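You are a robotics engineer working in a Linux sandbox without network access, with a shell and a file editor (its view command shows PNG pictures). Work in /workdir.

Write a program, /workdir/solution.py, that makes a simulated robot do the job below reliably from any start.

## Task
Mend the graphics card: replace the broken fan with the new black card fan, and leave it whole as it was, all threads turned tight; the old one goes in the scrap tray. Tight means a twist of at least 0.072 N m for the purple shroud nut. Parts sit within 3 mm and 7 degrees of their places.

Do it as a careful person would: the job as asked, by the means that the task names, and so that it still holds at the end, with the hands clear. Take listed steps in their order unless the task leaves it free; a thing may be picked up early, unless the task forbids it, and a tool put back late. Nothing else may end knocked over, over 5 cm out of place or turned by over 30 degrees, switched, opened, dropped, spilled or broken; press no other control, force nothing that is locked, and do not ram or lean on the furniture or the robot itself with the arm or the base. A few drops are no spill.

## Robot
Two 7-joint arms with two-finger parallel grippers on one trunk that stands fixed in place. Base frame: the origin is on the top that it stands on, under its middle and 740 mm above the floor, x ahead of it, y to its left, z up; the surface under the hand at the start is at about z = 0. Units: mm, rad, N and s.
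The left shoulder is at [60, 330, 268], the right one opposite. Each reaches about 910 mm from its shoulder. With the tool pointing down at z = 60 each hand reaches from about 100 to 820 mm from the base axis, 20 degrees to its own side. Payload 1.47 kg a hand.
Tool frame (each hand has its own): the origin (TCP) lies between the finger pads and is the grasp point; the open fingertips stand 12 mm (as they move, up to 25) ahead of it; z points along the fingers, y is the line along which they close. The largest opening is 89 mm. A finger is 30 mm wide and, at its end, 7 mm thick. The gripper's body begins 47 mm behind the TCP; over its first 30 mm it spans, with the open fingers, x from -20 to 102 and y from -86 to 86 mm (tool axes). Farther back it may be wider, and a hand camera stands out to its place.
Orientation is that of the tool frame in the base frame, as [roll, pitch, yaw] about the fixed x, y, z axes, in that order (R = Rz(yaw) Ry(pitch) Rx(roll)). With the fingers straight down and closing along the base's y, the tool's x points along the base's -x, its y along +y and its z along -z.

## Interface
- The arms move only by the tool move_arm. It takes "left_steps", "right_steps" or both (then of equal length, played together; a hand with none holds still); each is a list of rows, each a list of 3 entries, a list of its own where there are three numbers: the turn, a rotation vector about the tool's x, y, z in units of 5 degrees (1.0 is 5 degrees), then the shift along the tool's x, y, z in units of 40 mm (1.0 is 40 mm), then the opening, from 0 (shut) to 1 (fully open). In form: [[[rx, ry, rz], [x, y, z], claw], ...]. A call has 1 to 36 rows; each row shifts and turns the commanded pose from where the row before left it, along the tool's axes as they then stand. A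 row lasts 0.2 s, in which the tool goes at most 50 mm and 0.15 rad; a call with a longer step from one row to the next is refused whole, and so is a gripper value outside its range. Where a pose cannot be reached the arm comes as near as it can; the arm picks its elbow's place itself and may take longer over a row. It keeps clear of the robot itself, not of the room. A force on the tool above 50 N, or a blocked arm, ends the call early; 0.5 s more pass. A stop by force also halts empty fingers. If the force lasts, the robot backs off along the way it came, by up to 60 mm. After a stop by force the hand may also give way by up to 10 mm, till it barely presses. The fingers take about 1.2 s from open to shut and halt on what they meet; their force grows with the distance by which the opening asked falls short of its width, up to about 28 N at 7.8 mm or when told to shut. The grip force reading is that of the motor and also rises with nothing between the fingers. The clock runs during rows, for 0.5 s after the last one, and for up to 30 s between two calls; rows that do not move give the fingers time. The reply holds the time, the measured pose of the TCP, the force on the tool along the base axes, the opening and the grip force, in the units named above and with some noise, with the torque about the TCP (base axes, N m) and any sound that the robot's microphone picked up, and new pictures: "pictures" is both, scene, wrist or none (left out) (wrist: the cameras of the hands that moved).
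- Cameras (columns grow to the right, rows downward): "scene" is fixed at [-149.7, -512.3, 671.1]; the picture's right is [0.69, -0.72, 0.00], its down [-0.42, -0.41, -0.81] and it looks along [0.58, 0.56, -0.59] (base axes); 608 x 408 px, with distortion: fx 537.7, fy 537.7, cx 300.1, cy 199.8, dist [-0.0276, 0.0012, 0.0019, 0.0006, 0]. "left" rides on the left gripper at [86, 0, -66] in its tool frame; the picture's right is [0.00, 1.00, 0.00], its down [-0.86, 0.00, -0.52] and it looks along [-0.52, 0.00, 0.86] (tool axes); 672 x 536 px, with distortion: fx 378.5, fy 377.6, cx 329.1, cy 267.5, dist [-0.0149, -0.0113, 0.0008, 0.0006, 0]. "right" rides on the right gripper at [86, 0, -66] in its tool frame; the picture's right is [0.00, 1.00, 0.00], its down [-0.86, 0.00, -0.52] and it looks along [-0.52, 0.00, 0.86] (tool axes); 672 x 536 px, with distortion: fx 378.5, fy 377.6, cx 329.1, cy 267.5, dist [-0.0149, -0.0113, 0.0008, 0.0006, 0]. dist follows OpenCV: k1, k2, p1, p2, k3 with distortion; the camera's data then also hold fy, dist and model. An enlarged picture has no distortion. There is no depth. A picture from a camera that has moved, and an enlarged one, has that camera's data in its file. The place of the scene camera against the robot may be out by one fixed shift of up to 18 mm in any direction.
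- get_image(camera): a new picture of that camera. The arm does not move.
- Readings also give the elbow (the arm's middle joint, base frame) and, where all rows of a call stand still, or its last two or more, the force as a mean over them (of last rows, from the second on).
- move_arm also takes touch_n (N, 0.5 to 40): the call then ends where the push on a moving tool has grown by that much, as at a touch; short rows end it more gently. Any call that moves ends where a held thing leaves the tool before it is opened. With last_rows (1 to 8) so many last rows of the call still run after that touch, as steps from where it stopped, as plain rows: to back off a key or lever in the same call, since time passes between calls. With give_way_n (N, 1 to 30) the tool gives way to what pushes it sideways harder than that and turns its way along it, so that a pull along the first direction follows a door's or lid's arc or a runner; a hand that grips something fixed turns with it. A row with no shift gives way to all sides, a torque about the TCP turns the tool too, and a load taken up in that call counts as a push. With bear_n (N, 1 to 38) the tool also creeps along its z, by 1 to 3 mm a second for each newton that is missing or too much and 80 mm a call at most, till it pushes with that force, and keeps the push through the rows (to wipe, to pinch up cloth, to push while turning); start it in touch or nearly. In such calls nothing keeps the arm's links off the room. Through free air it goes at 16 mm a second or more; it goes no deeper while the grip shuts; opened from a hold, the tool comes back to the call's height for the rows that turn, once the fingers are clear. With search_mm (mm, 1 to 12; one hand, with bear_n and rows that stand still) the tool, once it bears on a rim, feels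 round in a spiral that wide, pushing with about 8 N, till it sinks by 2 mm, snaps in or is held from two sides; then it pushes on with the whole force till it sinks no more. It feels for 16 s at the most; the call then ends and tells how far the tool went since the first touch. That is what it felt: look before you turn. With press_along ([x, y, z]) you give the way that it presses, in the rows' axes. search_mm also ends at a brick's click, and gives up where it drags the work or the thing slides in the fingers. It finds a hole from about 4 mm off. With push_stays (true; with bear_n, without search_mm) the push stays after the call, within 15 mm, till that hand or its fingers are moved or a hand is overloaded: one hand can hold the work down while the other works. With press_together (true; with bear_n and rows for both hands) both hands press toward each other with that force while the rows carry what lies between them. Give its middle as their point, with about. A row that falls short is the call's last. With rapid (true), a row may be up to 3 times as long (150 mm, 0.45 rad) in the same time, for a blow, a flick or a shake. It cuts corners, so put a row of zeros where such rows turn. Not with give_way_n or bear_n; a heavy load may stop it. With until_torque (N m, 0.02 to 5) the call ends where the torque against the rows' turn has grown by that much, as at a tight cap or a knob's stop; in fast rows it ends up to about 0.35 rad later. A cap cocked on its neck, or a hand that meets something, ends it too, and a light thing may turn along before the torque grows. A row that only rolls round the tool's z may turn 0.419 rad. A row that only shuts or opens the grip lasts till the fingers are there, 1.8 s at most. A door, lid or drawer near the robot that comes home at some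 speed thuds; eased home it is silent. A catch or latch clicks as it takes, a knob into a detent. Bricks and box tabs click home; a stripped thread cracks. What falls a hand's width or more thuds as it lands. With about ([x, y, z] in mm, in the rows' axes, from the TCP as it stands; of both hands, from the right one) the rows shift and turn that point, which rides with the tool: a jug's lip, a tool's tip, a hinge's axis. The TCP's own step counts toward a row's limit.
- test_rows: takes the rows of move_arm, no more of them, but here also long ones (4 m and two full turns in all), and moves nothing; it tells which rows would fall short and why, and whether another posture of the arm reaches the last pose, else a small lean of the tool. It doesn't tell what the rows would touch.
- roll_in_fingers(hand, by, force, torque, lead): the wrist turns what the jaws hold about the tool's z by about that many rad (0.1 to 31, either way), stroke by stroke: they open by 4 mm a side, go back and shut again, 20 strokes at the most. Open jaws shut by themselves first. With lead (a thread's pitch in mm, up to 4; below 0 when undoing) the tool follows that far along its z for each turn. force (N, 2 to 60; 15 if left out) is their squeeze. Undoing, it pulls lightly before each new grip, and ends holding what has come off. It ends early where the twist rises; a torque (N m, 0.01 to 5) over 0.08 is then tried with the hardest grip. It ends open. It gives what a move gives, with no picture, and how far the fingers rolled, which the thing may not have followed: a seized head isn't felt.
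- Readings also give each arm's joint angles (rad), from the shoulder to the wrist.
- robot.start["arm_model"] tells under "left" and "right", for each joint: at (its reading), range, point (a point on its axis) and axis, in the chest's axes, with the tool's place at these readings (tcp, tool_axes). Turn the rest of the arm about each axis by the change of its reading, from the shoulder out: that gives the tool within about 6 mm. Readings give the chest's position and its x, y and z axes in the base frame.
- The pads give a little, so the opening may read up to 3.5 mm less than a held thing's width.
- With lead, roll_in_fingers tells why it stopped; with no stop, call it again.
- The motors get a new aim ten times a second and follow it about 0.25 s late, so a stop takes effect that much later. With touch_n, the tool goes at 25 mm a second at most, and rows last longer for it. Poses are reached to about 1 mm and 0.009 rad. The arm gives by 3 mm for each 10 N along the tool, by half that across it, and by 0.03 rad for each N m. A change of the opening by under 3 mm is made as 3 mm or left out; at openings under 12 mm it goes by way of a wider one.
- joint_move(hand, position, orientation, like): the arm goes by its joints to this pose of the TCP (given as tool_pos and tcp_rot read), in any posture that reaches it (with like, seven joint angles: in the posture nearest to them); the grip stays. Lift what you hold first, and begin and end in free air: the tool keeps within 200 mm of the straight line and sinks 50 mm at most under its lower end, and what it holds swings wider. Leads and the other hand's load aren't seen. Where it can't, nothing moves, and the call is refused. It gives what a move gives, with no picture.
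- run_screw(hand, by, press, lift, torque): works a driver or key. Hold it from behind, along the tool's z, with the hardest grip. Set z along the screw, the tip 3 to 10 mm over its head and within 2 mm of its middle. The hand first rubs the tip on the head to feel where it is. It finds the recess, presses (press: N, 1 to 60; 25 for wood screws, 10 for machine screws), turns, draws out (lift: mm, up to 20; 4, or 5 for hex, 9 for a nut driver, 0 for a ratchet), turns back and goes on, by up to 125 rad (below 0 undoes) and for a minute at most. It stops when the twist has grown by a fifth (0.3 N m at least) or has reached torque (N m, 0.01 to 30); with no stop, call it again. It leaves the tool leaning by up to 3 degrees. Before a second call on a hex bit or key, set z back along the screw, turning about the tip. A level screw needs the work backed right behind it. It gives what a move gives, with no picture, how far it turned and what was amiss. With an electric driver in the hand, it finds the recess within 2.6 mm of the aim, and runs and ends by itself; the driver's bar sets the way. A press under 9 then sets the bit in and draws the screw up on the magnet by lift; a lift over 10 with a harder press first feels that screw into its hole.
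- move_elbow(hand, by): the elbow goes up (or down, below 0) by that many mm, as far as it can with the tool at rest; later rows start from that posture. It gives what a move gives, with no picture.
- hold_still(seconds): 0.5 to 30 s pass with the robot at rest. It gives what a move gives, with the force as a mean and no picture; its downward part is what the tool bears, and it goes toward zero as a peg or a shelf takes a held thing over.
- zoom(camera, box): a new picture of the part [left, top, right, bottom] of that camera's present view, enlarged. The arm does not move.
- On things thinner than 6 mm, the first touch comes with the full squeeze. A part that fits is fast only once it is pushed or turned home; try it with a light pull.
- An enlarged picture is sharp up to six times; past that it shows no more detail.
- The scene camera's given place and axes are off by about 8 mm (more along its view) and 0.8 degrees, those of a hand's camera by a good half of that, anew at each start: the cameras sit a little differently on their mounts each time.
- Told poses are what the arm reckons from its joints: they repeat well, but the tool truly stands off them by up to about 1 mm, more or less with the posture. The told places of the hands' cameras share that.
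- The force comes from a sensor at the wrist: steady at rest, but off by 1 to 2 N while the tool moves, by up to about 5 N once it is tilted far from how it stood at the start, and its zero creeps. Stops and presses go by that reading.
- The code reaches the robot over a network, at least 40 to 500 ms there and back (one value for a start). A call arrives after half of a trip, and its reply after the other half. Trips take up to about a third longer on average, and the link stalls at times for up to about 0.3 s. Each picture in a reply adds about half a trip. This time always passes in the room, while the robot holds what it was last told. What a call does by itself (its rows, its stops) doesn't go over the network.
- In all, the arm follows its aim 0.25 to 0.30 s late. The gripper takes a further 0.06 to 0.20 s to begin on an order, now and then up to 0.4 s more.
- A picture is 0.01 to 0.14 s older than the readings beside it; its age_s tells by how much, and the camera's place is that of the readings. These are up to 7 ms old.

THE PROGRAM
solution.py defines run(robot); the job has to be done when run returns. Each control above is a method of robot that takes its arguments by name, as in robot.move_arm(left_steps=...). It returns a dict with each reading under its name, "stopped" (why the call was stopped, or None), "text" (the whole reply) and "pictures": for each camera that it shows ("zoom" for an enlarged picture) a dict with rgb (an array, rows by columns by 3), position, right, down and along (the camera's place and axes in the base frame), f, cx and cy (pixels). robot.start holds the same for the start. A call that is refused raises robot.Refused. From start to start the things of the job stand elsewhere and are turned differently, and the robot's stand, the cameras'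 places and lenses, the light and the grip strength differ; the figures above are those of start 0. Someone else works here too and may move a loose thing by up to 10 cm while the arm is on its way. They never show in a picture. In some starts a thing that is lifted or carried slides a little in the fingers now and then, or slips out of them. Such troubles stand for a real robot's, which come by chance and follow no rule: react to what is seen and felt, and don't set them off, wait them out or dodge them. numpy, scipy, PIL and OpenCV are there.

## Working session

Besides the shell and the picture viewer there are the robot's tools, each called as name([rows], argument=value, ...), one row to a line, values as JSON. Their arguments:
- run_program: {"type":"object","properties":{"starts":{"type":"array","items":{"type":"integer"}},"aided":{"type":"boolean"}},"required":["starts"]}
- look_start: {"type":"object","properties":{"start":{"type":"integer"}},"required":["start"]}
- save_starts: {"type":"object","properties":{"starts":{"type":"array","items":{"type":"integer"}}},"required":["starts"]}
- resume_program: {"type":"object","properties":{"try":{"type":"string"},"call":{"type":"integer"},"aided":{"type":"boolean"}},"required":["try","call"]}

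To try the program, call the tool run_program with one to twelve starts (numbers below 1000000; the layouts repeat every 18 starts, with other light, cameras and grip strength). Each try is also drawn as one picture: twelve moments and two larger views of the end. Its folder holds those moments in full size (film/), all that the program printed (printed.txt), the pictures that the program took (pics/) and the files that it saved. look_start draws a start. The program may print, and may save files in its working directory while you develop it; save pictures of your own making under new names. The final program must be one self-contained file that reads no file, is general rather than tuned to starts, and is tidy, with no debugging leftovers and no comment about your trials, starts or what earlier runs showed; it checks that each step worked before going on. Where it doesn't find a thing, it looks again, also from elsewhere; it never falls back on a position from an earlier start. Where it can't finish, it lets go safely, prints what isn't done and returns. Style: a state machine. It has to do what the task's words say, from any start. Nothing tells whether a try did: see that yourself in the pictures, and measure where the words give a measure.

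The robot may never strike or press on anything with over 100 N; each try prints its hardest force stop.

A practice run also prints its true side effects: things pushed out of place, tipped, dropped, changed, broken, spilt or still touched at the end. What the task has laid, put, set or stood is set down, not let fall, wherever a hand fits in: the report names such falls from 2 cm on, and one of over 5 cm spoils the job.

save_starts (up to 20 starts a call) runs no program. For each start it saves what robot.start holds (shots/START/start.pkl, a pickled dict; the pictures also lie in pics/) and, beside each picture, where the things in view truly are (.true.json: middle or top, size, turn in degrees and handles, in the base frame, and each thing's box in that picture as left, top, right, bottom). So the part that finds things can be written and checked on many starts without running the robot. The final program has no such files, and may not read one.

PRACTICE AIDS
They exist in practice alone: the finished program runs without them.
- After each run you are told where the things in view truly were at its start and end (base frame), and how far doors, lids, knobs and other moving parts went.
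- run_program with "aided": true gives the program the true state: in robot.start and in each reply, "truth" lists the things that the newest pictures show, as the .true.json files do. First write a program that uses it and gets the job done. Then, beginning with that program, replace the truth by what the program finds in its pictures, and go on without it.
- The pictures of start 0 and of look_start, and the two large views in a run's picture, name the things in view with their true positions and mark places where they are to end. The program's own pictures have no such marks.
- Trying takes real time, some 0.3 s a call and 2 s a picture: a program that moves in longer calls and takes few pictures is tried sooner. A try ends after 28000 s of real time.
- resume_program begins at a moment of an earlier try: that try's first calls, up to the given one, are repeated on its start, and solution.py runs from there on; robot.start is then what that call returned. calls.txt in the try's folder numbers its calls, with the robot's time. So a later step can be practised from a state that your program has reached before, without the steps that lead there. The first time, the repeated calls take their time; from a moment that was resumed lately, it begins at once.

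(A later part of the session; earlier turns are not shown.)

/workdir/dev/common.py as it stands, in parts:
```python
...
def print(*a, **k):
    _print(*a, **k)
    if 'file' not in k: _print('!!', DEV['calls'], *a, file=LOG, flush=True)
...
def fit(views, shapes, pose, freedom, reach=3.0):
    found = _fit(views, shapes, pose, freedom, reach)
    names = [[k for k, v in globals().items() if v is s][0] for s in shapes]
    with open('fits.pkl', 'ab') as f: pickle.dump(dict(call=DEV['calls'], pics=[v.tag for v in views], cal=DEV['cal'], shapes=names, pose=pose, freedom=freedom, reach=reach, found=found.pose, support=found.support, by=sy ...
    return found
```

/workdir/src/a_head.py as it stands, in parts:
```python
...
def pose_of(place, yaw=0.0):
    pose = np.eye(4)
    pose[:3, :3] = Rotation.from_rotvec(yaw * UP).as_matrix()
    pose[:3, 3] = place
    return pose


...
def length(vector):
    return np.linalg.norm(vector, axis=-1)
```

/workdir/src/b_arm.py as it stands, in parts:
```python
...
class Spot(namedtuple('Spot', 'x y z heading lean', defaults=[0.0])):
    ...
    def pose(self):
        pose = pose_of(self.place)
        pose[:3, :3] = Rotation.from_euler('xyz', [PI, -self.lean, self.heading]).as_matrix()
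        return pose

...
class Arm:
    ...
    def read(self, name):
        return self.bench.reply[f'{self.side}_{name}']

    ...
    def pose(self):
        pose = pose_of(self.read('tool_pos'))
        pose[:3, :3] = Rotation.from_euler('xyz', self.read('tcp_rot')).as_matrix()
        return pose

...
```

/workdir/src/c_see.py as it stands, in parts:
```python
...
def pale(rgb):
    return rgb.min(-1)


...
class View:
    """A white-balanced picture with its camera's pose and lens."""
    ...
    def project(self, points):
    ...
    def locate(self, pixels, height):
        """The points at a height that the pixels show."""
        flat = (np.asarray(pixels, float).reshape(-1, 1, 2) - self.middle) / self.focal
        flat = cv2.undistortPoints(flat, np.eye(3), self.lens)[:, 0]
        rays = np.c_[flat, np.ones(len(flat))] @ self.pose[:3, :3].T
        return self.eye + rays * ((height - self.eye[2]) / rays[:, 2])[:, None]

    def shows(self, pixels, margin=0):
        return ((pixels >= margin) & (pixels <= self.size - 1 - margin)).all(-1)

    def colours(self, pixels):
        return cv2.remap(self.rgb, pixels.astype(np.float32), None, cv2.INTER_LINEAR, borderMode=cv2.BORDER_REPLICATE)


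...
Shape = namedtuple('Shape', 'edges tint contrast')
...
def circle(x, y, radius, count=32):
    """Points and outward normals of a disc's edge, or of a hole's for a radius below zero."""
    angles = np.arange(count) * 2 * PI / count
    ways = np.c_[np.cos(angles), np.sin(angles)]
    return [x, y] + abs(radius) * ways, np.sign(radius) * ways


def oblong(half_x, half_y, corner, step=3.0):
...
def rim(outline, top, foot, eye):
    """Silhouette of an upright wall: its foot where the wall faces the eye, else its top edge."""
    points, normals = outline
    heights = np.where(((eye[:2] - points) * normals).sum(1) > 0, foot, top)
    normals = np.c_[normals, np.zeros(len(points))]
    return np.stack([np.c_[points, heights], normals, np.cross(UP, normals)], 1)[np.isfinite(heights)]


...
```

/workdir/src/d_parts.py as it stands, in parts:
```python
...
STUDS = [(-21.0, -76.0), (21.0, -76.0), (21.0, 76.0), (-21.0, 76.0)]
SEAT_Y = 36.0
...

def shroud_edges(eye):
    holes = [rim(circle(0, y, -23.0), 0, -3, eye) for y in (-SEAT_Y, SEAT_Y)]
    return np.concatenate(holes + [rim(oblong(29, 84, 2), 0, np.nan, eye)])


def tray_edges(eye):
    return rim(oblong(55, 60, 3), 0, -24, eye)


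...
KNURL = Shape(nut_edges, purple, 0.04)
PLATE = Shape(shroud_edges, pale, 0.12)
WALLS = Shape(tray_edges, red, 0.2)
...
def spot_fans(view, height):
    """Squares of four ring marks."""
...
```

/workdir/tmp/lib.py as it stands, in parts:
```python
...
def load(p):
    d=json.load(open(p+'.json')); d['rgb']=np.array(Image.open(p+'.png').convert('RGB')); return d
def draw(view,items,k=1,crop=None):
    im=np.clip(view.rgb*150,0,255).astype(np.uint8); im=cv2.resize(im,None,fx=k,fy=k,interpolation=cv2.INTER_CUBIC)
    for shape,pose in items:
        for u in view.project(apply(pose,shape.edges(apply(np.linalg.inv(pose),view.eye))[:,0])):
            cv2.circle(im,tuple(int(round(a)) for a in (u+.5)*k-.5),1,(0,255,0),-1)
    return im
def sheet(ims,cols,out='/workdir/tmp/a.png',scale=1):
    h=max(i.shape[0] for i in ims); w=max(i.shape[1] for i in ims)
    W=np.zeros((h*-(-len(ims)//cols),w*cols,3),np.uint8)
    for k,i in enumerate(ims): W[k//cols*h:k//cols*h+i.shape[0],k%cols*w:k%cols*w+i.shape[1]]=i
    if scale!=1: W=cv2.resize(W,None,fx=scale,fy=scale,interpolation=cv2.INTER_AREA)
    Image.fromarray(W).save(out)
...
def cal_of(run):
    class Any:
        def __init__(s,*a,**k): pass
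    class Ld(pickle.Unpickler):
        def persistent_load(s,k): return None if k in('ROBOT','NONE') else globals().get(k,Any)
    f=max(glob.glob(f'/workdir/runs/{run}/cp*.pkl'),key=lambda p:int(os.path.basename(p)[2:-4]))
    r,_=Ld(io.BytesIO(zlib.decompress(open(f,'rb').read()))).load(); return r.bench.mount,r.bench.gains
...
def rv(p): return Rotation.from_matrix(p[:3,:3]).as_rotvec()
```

View /workdir/tmp/a.png

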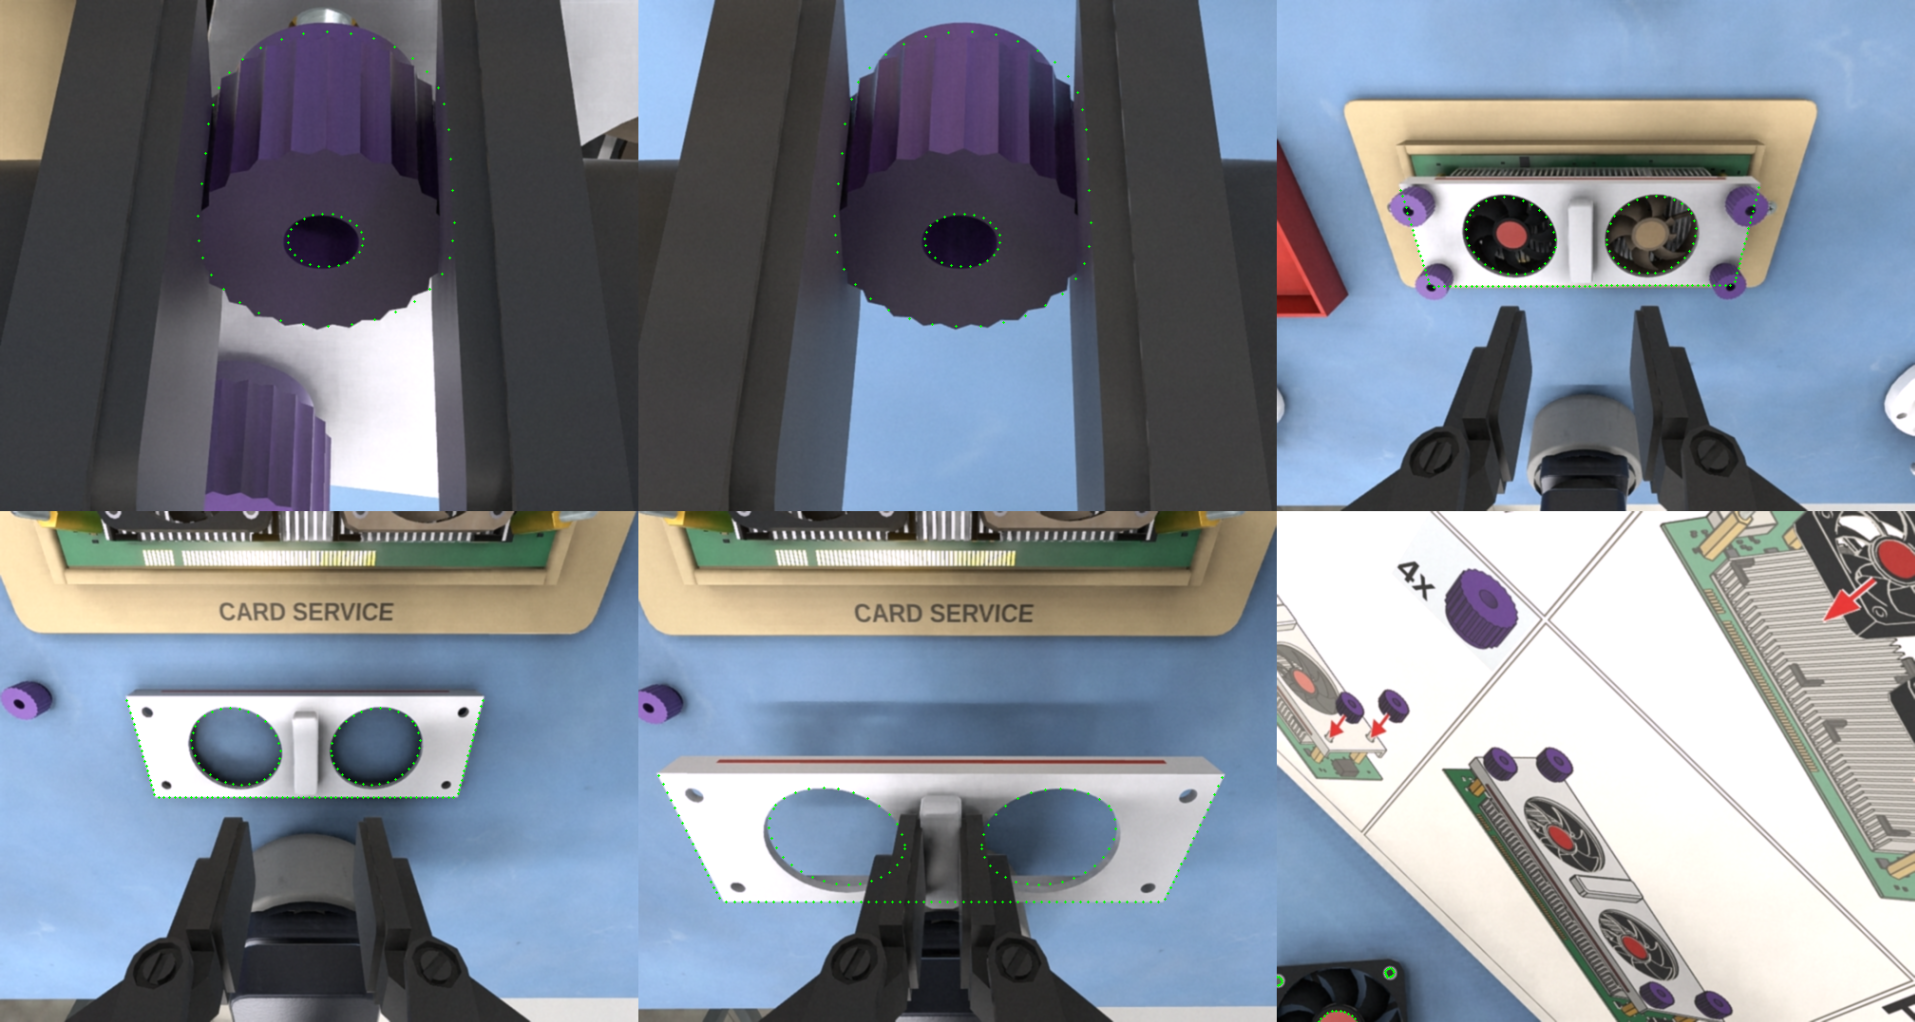

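```bash
cd /workdir && python - <<'E'
s=open('src/d_parts.py').read()
a=s.index('def shroud_edges'); b=s.index('def tray_edges')
s=s[:a]+'''def held_nut_edges(eye):
    edges = np.concatenate([rim(circle(0, 0, 7.8, 48), 0, np.nan, eye), rim(circle(0, 0, 7.05, 48), np.nan, -13.5, eye)])
    return edges[abs(edges[:, 0, 1]) < 4.5]


def bore_edges(eye):
    return rim(circle(0, 0, -2.32, 24), 0, 0, eye)


def shroud_edges(eye):
    holes = [rim(circle(0, y, -23.0), 0, np.nan, eye) for y in (-SEAT_Y, SEAT_Y)]
    holes += [rim(circle(x, y, -2.7, 12), 0, 0, eye) for x, y in STUDS]
    return np.concatenate(holes + [rim(oblong(29, 84, 2, 5.0), 0, np.nan, eye)])


'''+s[b:]
s=s.replace("PLATE = Shape","HELD_KNURL = Shape(held_nut_edges, dark, 0.15)\nBORE = Shape(bore_edges, pale, 0.06)\nPLATE = Shape")
open('src/d_parts.py','w').write(s)
E
cat > tmp/t10.py <<'E'
exec(open('tmp/lib.py').read())
M,G=cal_of('020_start38'); L=lambda n:View(load(f'runs/020_start38/pics/{n}_zoom'),M,G); ims=[]
for n,sh,p,fr,re,yaw in (('086',[HELD_KNURL,BORE],[208.4,-75.6,65],[2,2,0,0,0,0],1.5,3.33),('091',[HELD_KNURL,BORE],[211.4,-159.5,79.5],[2,2,0,0,0,0],1.5,.85)):
    v=L(n); P=pose_of(p,yaw); f=fit([v],sh,P,fr,re); print(n,f.pose[:3,3],f.support); ims.append(draw(v,[(s,f.pose) for s in sh]))
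    f=fit([v],sh,P,[2,2,2,0,.2,0],re); print(n,f.pose[:3,3],rv(f.pose),f.support)
for n,p in (('042',[230.3,0,45]),('243',[230.3,0,45]),('247',[230.3,0,45]),('259',[115.2,1,10]),('251',[114.7,-.3,74.3]),('398',[115.2,1,10]),('402',[230,-.5,75.7]),('412',[230,-.5,45])):
    v=L(n); P=pose_of(p); f=fit([v],[PLATE],P,[3,3,0,0,0,.02],3); g=fit([v],[PLATE],P,[5,5,5,.1,.1,.1],7); print(n,f.pose[:3,3],round(f.support,2),g.pose[:3,3],rv(g.pose)*100,round(g.support,2))
    if n in('251','412'): ims.append(draw(v,[(PLATE,f.pose)]))
for n in ('294','295'): v=L(n); print(n,[q[:3,3] for q in spot_fans(v,12)]); ims.append(draw(v,[]))
sheet(ims,3,scale=.95)
E
python tmp/t10.py
```

```text
086 [208.51 -75.8   65.  ] 0.75
086 [209.52 -75.64  64.12] [ 0.13  0.01 -2.95] 0.7954545454545454
091 [ 211.15 -159.41   79.5 ] 0.75
091 [ 210.54 -160.05   78.77] [-0.04  0.1   0.85] 0.7954545454545454
042 [230.06   0.68  45.  ] 0.29 [230.8    0.25  45.37] [0.71 3.34 0.11] 0.48
243 [230.91  -0.41  45.  ] 0.7 [231.04  -0.51  45.19] [0.22 0.14 0.04] 0.71
247 [230.68   0.49  45.  ] 0.44 [231.17   0.48  45.29] [-0.27  0.52  0.13] 0.64
259 [114.5    1.02  10.  ] 0.79 [114.88   1.12  10.31] [-0.3   0.73  0.38] 0.83
251 [115.08   0.1   74.3 ] 0.62 [114.36   0.26  74.09] [-0.41 -1.49  0.12] 0.71
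398 [114.43   1.36  10.  ] 0.77 [114.95   1.15  10.55] [ 0.51  0.58 -0.02] 0.79
402 [230.   -0.5  75.7] 0.0 [230.   -0.5  75.7] [0. 0. 0.] 0.0
412 [229.63  -0.51  45.  ] 0.67 [229.95  -0.53  45.32] [-0.09  0.92  0.3 ] 0.71
294 [array([230.45,  35.16,  40.99]), array([258.68,  27.89,  95.73])]
295 []
```

View /workdir/tmp/a.png

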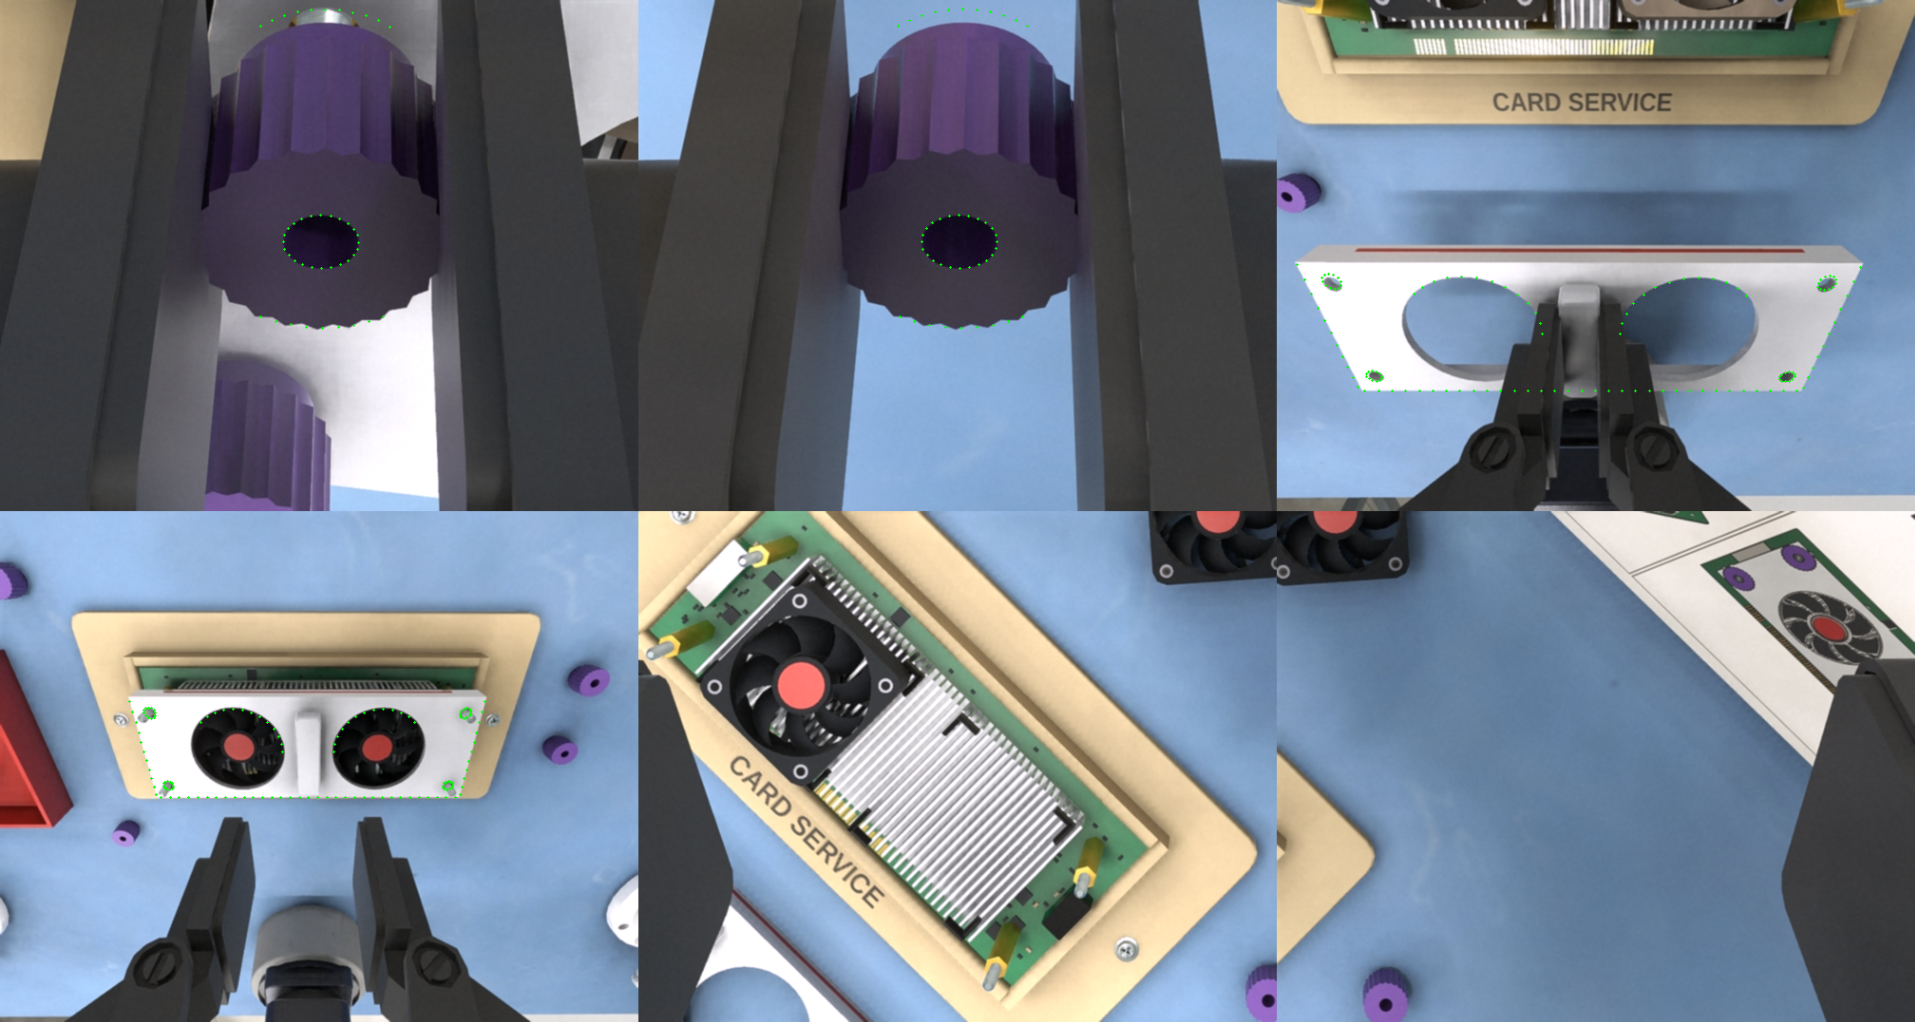

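```bash
cd /workdir && cat > tmp/t11.py <<'E'
exec(open('tmp/lib.py').read())
M,G=cal_of('020_start38'); L=lambda n:View(load(f'runs/020_start38/pics/{n}_zoom'),M,G); ims=[]
for n in ('293','305','316'):
    view=L(n); height=12
    middle, steps = view.locate(view.size / 2, height)[0], np.arange(-130, 130, 1 / 3)
    grid = middle + np.stack([*np.meshgrid(steps, steps), np.zeros((len(steps),) * 2)], -1)
    pixels = view.project(grid)
    top = pale(view.colours(pixels)) + 0.1
    core = cv2.GaussianBlur(top, (0, 0), 1.5)
    ring = np.min([ndimage.shift(core, way, order=0, mode='nearest') for way in circle(0, 0, 6.3, 16)[0]], 0)
    score = ndimage.uniform_filter(ring / core, 3) * view.shows(pixels, 3)
    peaks = np.argwhere((score == ndimage.maximum_filter(score, 13)) & (score > 1.1))
    s=score[tuple(peaks.T)]; o=np.argsort(-s); d=length(grid[tuple(peaks.T)]-[367.3,-24.6,12])[o]
    print(n,len(peaks),[(int(k),round(float(s[o][k]),2)) for k in np.nonzero(abs(d-28.3)<2)[0]],s[o][:45:4])
E
python tmp/t11.py
```

```text
293 15 [(0, 1.44), (1, 1.36), (4, 1.21)] [1.44 1.21 1.14 1.11]
305 6 [(0, 1.75), (1, 1.54), (2, 1.4)] [1.75 1.27]
316 20 [(1, 1.58), (2, 1.36), (15, 1.13)] [1.65 1.28 1.21 1.17 1.13]
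```

```bash
cd /workdir && cat > tmp/t11.py <<'E'
exec(open('tmp/lib.py').read())
M,G=cal_of('020_start38'); L=lambda n:View(load(f'runs/020_start38/pics/{n}_zoom'),M,G); ims=[]
def ortho(v,c,half,k,z):
    g=np.arange(-half,half,1/k); P=np.stack([c[0]+g[None,:]+0*g[:,None],c[1]-g[:,None]+0*g[None,:],np.full((len(g),len(g)),z)],-1)
    return np.clip(v.colours(v.project(P))**.7*170,0,255).astype(np.uint8)
sheet([ortho(L(n),(367.3,-24.6),36,6,12) for n in ('293','305','316','363')],4)
E
python tmp/t11.py
```

```text
(no output)
```

View /workdir/tmp/a.png

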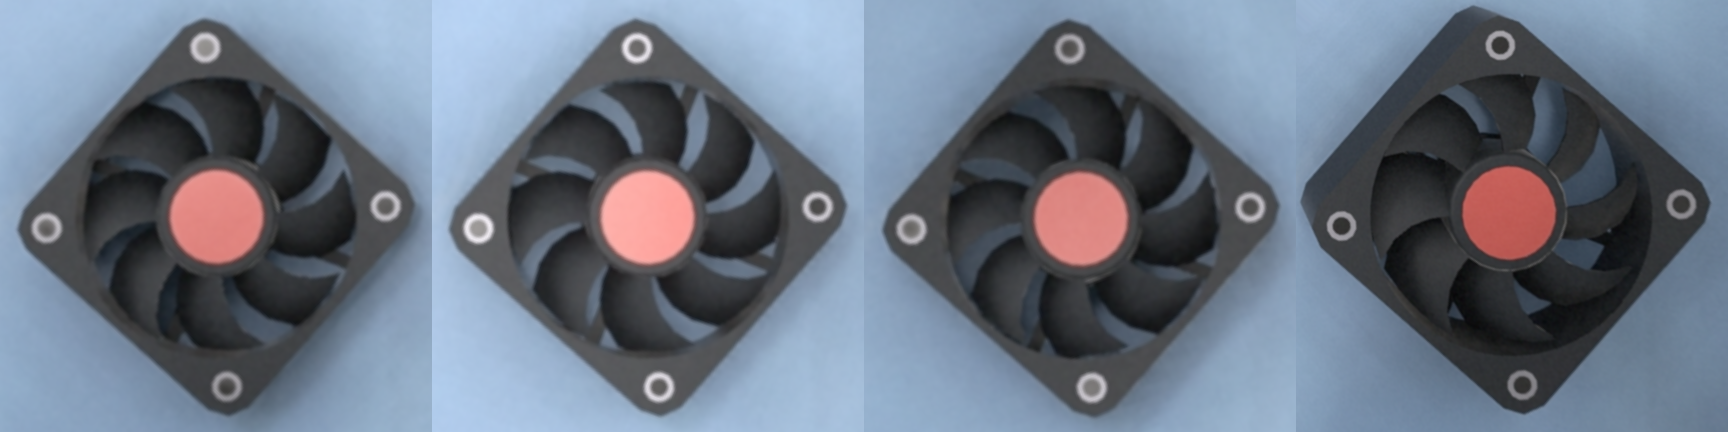

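```bash
cd /workdir && cat > tmp/elbow.py <<'E'
import sys,re,numpy as np
np.set_printoptions(precision=0,suppress=True,linewidth=200)
for run in sys.argv[1:]:
    R=[]
    for l in open(f'/workdir/runs/{run}/trace.txt'):
        w=l.split(' ',2); v=[float(x) for x in re.findall(r'-?\d+\.?\d*(?:e-?\d+)?',w[2])]; R.append([int(w[0])]+v[:14])
    R=np.array(R); E=R[:,12:15]; o=np.argsort(E[:,2])[:4]
    print(run,'elbow min',E.min(0),'max',E.max(0),'| lowest',[(int(R[k,0]),E[k].round().tolist(),R[k,2:5].round().tolist()) for k in o[:3]],'| n<500:',(E[:,2]<500).sum(),'of',len(R))
E
python tmp/elbow.py 020_start38; awk '{gsub(/[\[\],]/,""); if ($16<520) printf "%s:%d ", $1,$16}' runs/020_start38/trace.txt
```

```text
020_start38 elbow min [-164. -519.  320.] max [347. -83. 565.] | lowest [(304, [347.0, -391.0, 320.0], [368.0, -24.0, 330.0]), (263, [340.0, -402.0, 338.0], [368.0, -24.0, 330.0]), (191, [331.0, -326.0, 391.0], [210.0, 76.0, 78.0])] | n<500: 59 of 260
7:401 8:412 10:434 71:519 76:512 123:408 126:407 129:405 132:403 135:404 138:401 141:401 144:398 145:399 146:399 149:398 150:398 151:398 154:404 155:450 157:425 158:422 159:422 160:454 165:402 168:400 171:400 174:399 177:397 180:395 183:393 186:392 187:393 188:393 191:391 192:391 193:391 196:397 197:465 199:444 200:441 201:441 202:470 223:416 226:458 228:460 229:458 230:458 232:458 233:415 235:394 236:393 237:393 238:426 240:412 243:425 245:507 252:424 263:337 286:461 289:517 293:394 304:320 
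```

```bash
cd /workdir && ls -la . src dev tmp | head -120 && wc -l src/*.py && cat src/a_head.py src/b_arm.py
```

```text
.:
total 96
drwxr-xr-x 10 agent agent  4096 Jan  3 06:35 .
drwxr-xr-x 22 root  root   4096 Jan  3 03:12 ..
drwxr-xr-x  2 agent agent  4096 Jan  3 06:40 __pycache__
drwxr-xr-x  2 agent agent  4096 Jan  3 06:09 dev
drwxr-xr-x  2 agent agent  4096 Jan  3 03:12 pics
drwxr-xr-x 46 agent agent  4096 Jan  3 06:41 runs
drwxr-xr-x 20 agent agent  4096 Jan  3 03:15 shots
-rw-r--r--  1 agent agent 56373 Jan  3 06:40 solution.py
drwxr-xr-x  2 agent agent  4096 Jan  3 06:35 src
drwxr-xr-x  3 agent agent  4096 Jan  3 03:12 start0
drwxr-xr-x  2 agent agent  4096 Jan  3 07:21 tmp

dev:
total 44
drwxr-xr-x  2 agent agent 4096 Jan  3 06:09 .
drwxr-xr-x 10 agent agent 4096 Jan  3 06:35 ..
-rw-r--r--  1 agent agent 3180 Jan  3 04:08 base.py
-rw-r--r--  1 agent agent 3776 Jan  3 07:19 common.py
-rw-r--r--  1 agent agent 1573 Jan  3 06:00 e_back.py
-rw-r--r--  1 agent agent 1682 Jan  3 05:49 e_cal.py
-rw-r--r--  1 agent agent 2549 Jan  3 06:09 e_cycle.py
-rw-r--r--  1 agent agent 1599 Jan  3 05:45 e_reach.py
-rw-r--r--  1 agent agent  811 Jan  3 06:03 e_torque.py
-rw-r--r--  1 agent agent 1308 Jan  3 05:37 kin.py
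-rw-r--r--  1 agent agent  269 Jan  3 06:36 mk.sh

src:
total 76
drwxr-xr-x  2 agent agent  4096 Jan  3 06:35 .
drwxr-xr-x 10 agent agent  4096 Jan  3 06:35 ..
-rw-r--r--  1 agent agent  1256 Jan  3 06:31 a_head.py
-rw-r--r--  1 agent agent  8551 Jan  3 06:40 b_arm.py
-rw-r--r--  1 agent agent  7963 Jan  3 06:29 c_see.py
-rw-r--r--  1 agent agent  7935 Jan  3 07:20 d_parts.py
-rw-r--r--  1 agent agent  5527 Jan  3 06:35 e_bench.py
-rw-r--r--  1 agent agent  9792 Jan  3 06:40 f_hand.py
-rw-r--r--  1 agent agent 12780 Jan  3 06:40 g_job.py

tmp:
total 16008
drwxr-xr-x  2 agent agent    4096 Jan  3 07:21 .
drwxr-xr-x 10 agent agent    4096 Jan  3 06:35 ..
-rw-r--r--  1 agent agent  608323 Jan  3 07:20 a.png
-rw-r--r--  1 agent agent    1992 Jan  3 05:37 cal1.py
-rw-r--r--  1 agent agent    1021 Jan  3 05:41 cal2.py
-rw-r--r--  1 agent agent    1036 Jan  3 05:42 cal3.py
-rw-r--r--  1 agent agent     720 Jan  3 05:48 col.py
-rw-r--r--  1 agent agent    7053 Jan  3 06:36 cp0.pkl
-rw-r--r--  1 agent agent     536 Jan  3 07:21 elbow.py
-rw-r--r--  1 agent agent 3146434 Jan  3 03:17 leaf.png
-rw-r--r--  1 agent agent    2128 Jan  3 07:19 lib.py
-rw-r--r--  1 agent agent      34 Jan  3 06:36 log.txt
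-rw-r--r--  1 agent agent 3019474 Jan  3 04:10 m.png
-rw-r--r--  1 agent agent 2969254 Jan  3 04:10 m2.png
-rw-r--r--  1 agent agent     650 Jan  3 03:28 mont.py
-rw-r--r--  1 agent agent     938 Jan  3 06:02 mounts.pkl
-rw-r--r--  1 agent agent 2138305 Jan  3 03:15 sc0.png
-rw-r--r--  1 agent agent 2214761 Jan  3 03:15 sc1.png
-rw-r--r--  1 agent agent 2172964 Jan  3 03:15 sc2.png
-rw-r--r--  1 agent agent     743 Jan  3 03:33 st.py
-rw-r--r--  1 agent agent     981 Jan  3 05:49 t1.py
-rw-r--r--  1 agent agent    1071 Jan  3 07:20 t10.py
-rw-r--r--  1 agent agent     439 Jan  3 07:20 t11.py
-rw-r--r--  1 agent agent    1810 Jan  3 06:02 t2.py
-rw-r--r--  1 agent agent     356 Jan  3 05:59 t3.py
-rw-r--r--  1 agent agent    1075 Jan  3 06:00 t4.py
-rw-r--r--  1 agent agent     395 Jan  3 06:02 t5.py
-rw-r--r--  1 agent agent     429 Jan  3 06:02 t6.py
-rw-r--r--  1 agent agent     800 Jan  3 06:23 t7.py
-rw-r--r--  1 agent agent     881 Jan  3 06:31 t8.py
-rw-r--r--  1 agent agent     898 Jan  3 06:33 t9.py
-rw-r--r--  1 agent agent    1042 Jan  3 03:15 tr.py
   54 src/a_head.py
  195 src/b_arm.py
  171 src/c_see.py
  174 src/d_parts.py
  112 src/e_bench.py
  203 src/f_hand.py
  289 src/g_job.py
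 1198 total
"""Mend the graphics card: swap its broken fan for the spare one and close it up again.

Lengths are in mm, angles in rad and forces in N. Poses are 4 x 4 matrices in the base frame.
"""
from collections import namedtuple
from itertools import combinations, product

import cv2
import numpy as np
from scipy import ndimage
from scipy.optimize import least_squares
from scipy.spatial.transform import Rotation

PI = np.pi
UP = np.array([0.0, 0.0, 1.0])


class Setback(Exception):
    """A step did not work; the state machine looks at the bench again and carries on."""


def pose_of(place, yaw=0.0):
    pose = np.eye(4)
    pose[:3, :3] = Rotation.from_rotvec(yaw * UP).as_matrix()
    pose[:3, 3] = place
    return pose


def nudged(pose, change):
    step = pose_of(change[:3])
    step[:3, :3] = Rotation.from_rotvec(change[3:]).as_matrix()
    return pose @ step


def apply(pose, points):
    return np.asarray(points, float) @ pose[:3, :3].T + pose[:3, 3]


def yaw_of(pose):
    return np.arctan2(pose[1, 0], pose[0, 0])


def tilt_of(pose):
    return np.arccos(np.clip(pose[2, 2], -1, 1))


def wrap(angle, period=2 * PI):
    return (angle + period / 2) % period - period / 2


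def length(vector):
    return np.linalg.norm(vector, axis=-1)


# ---------------------------------------------------------------- the arms

FULL_OPENING = 89.0
ROWS_PER_CALL = 36
WRIST_RANGE = 2.85


class Spot(namedtuple('Spot', 'x y z heading lean', defaults=[0.0])):
    """A tool pose: heading is the way that the camera's side faces, lean tips the fingers that way."""

    @property
    def place(self):
        return np.array(self[:3])

    @property
    def pose(self):
        pose = pose_of(self.place)
        pose[:3, :3] = Rotation.from_euler('xyz', [PI, -self.lean, self.heading]).as_matrix()
        return pose

    def at(self, z):
        return self._replace(z=z)

    def shifted(self, by):
        return Spot(*(self.place + by), *self[3:])


class Arm:
    """One arm. It keeps track of the commanded pose, since rows are steps from there."""

    def __init__(self, bench, side):
        self.bench, self.robot, self.side = bench, bench.robot, side
        start = self.robot.start
        model = start['arm_model'][side]
        chest = pose_of(start['chest position'])
        chest[:3, :3] = np.array(start['chest axes']).T
        self.zero = np.array(model['at'])
        self.limits = np.array(model['range'])
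        self.pivots = apply(chest, model['point'])
        self.axes = np.array(model['axis']) @ chest[:3, :3].T
        self.axes /= length(self.axes)[:, None]
        self.tool = pose_of(model['tcp'])
        self.tool[:3, :3] = np.array(model['tool_axes']).T
        self.tool = chest @ self.tool
        self.base = self.pivots[0, :2]
        self.gap = min(FULL_OPENING, self.opening)
        self.adopt(PI)

    def read(self, name):
        return self.bench.reply[f'{self.side}_{name}']

    @property
    def pose(self):
        pose = pose_of(self.read('tool_pos'))
        pose[:3, :3] = Rotation.from_euler('xyz', self.read('tcp_rot')).as_matrix()
        return pose

    @property
    def place(self):
        return np.array(self.read('tool_pos'), float)

    @property
    def opening(self):
        return self.read('opening')

    @property
    def force(self):
        return np.array(self.bench.reply.get(f'{self.side}_mean force', self.read('contact_force')), float)

    def adopt(self, heading):
        """Take the measured pose for the commanded one."""
        self.aim = self.pose
        heading += wrap(yaw_of(self.aim) - heading)
        self.spot, self.trust = Spot(*self.place, heading, np.arcsin(self.aim[2, 0])), 1

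    def bearing(self, place):
        """The heading at which the last joint stands in the middle of its range."""
        return np.arctan2(*(np.asarray(place[:2]) - self.base)[::-1])

    def facing(self, place, heading, lean=0.0):
        middle = self.bearing(place)
        return Spot(*place, middle + wrap(heading - middle), lean)

    def forward(self, joints):
        carried, pivots, axes = np.eye(4), [], []
        turns = Rotation.from_rotvec(self.axes * (joints - self.zero)[:, None]).as_matrix()
        for pivot, axis, turn in zip(self.pivots, self.axes, turns):
            pivots.append(apply(carried, pivot))
            axes.append(carried[:3, :3] @ axis)
            step = pose_of(pivot - turn @ pivot)
            step[:3, :3] = turn
            carried = carried @ step
        return carried @ self.tool, np.array(pivots), np.array(axes)

    def posture(self, spot):
        """Joint angles for a spot, with the elbow up and the arm as nearly in one plane as may be."""
        middle, way = self.bearing(spot), np.sign(self.axes[0, 2])
        like = np.array([way * middle, -0.3, 0.0, 2.2, 0.0, 1.25, way * (middle - spot.heading)])
        stiff = np.array([0.05, 0.05, 1.0, 0.05, 1.0, 0.05, 0.01])
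        joints, goal = like.copy(), spot.pose
        for pull in [0.01] * 40 + [0.0] * 20:
            pose, pivots, axes = self.forward(joints)
            error = np.r_[(goal - pose)[:3, 3] / 300, Rotation.from_matrix(goal[:3, :3] @ pose[:3, :3].T).as_rotvec()]
            slope = np.vstack([np.cross(axes, pose[:3, 3] - pivots).T / 300, axes.T])
            step = np.linalg.solve(slope.T @ slope + np.diag(pull * stiff + 1e-3),
                                   slope.T @ error + pull * stiff * (like - joints))
            joints = np.clip(joints + step / max(1, abs(step).max() / 0.4), *self.limits.T)
        return joints

    def jump(self, spot):
        """Go by the joints, which also brings the arm back to a plain posture."""
        self.bench.reply = self.robot.joint_move(
            hand=self.side, position=spot.place.tolist(), like=self.posture(spot).tolist(),
            orientation=Rotation.from_matrix(spot.pose[:3, :3]).as_euler('xyz').tolist())
        self.spot, self.aim, self.trust = spot, spot.pose, 8

    def plan(self, steps, stride, swing):
        """Spot and finger gap for each row. A step is a spot to go straight to, or a gap to set."""
        here, gap = self.spot, self.gap
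        path = [] if np.allclose(self.aim, here.pose) else [(here, gap)]
        for step in steps:
            if not isinstance(step, Spot):
                gap = min(float(step), FULL_OPENING)
                path.append((here, gap))
                continue
            leg = np.subtract(step, here)
            only_rolls = np.allclose(leg[[0, 1, 2, 4]], 0) and abs(here.lean) < 1e-9
            count = int(np.ceil(max(1, length(leg[:3]) / stride, length(leg[3:]) / (swing if only_rolls else min(swing, 0.13)))))
            path += [(Spot(*(here + leg * (k + 1) / count)), gap) for k in range(count)]
            here = step
        return path

    def rows(self, path):
        rows, before = [], self.aim
        for spot, gap in path:
            step = np.linalg.inv(before) @ spot.pose
            turn = Rotation.from_matrix(step[:3, :3]).as_rotvec() / np.radians(5)
            rows.append([turn.round(7).tolist(), (step[:3, 3] / 40).round(7).tolist(), gap / FULL_OPENING])
            before = spot.pose
        return {f'{self.side}_steps': rows}

    def reaches(self, *steps):
        path = self.plan(steps, 400.0, 0.13)
        thinned = path[::-int(np.ceil(len(path) / ROWS_PER_CALL))][::-1]
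        return 'every row is in reach' in self.robot.test_rows(**self.rows(thinned))['text']

    def move(self, *steps, stride=40.0, swing=0.13, rest=0, **options):
        """Take the steps; tells why the arm stopped early, or None."""
        path = self.plan(steps, stride, swing)
        path += path[-1:] * rest
        for k in range(0, len(path), ROWS_PER_CALL):
            part = path[k:k + ROWS_PER_CALL]
            self.bench.reply = self.robot.move_arm(**self.rows(part), **options)
            stopped, (goal, self.gap) = self.bench.reply['stopped'], part[-1]
            if stopped or 'bear_n' in options:
                guarded = stopped and options and 'bear_n' not in options and 'measured' not in stopped
                self.halt(goal, on_line=guarded)
                return stopped
            self.spot, self.aim = goal, goal.pose
        if not options:
            self.trim()
        return None

    def go(self, *steps, **options):
        """Take steps that nothing should stand in the way of."""
        stopped = self.move(*steps, **options)
        if stopped:
            raise Setback(stopped)
        if length(self.place - self.spot.place) > 6:
            self.adopt(self.spot.heading)
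            raise Setback('the arm fell short')

    def route(self, spot, level):
        """Up to a level at least, across, and down to a spot."""
        level = max(level, self.spot.z, spot.z)
        return [self.spot.at(level)] * bool(self.spot.z < level - 0.1) + [spot.at(level)] + [spot] * bool(spot.z < level - 0.1)

    def halt(self, goal, on_line):
        """Take up the commanded pose after a call that ended short of its goal."""
        start, trust = np.array(self.spot), self.trust
        self.adopt((self.spot.heading + goal.heading) / 2)
        if on_line:
            leg = goal - start
            self.spot = Spot(*(start + leg * ((self.spot - start) @ leg) / (leg @ leg)))
            self.aim, self.trust = self.spot.pose, min(trust, 4)

    def trim(self):
        """Let the readings in free air correct the record of the commanded pose, little by little."""
        error = np.linalg.inv(self.aim) @ self.pose
        change = np.r_[error[:3, 3], Rotation.from_matrix(error[:3, :3]).as_rotvec()]
        if length(change[:3]) < 3 and length(change[3:]) < 0.02 and self.opening < self.gap + 4:
            self.trust = min(self.trust + 1, 8)
            self.aim = nudged(self.aim, change / self.trust)
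```

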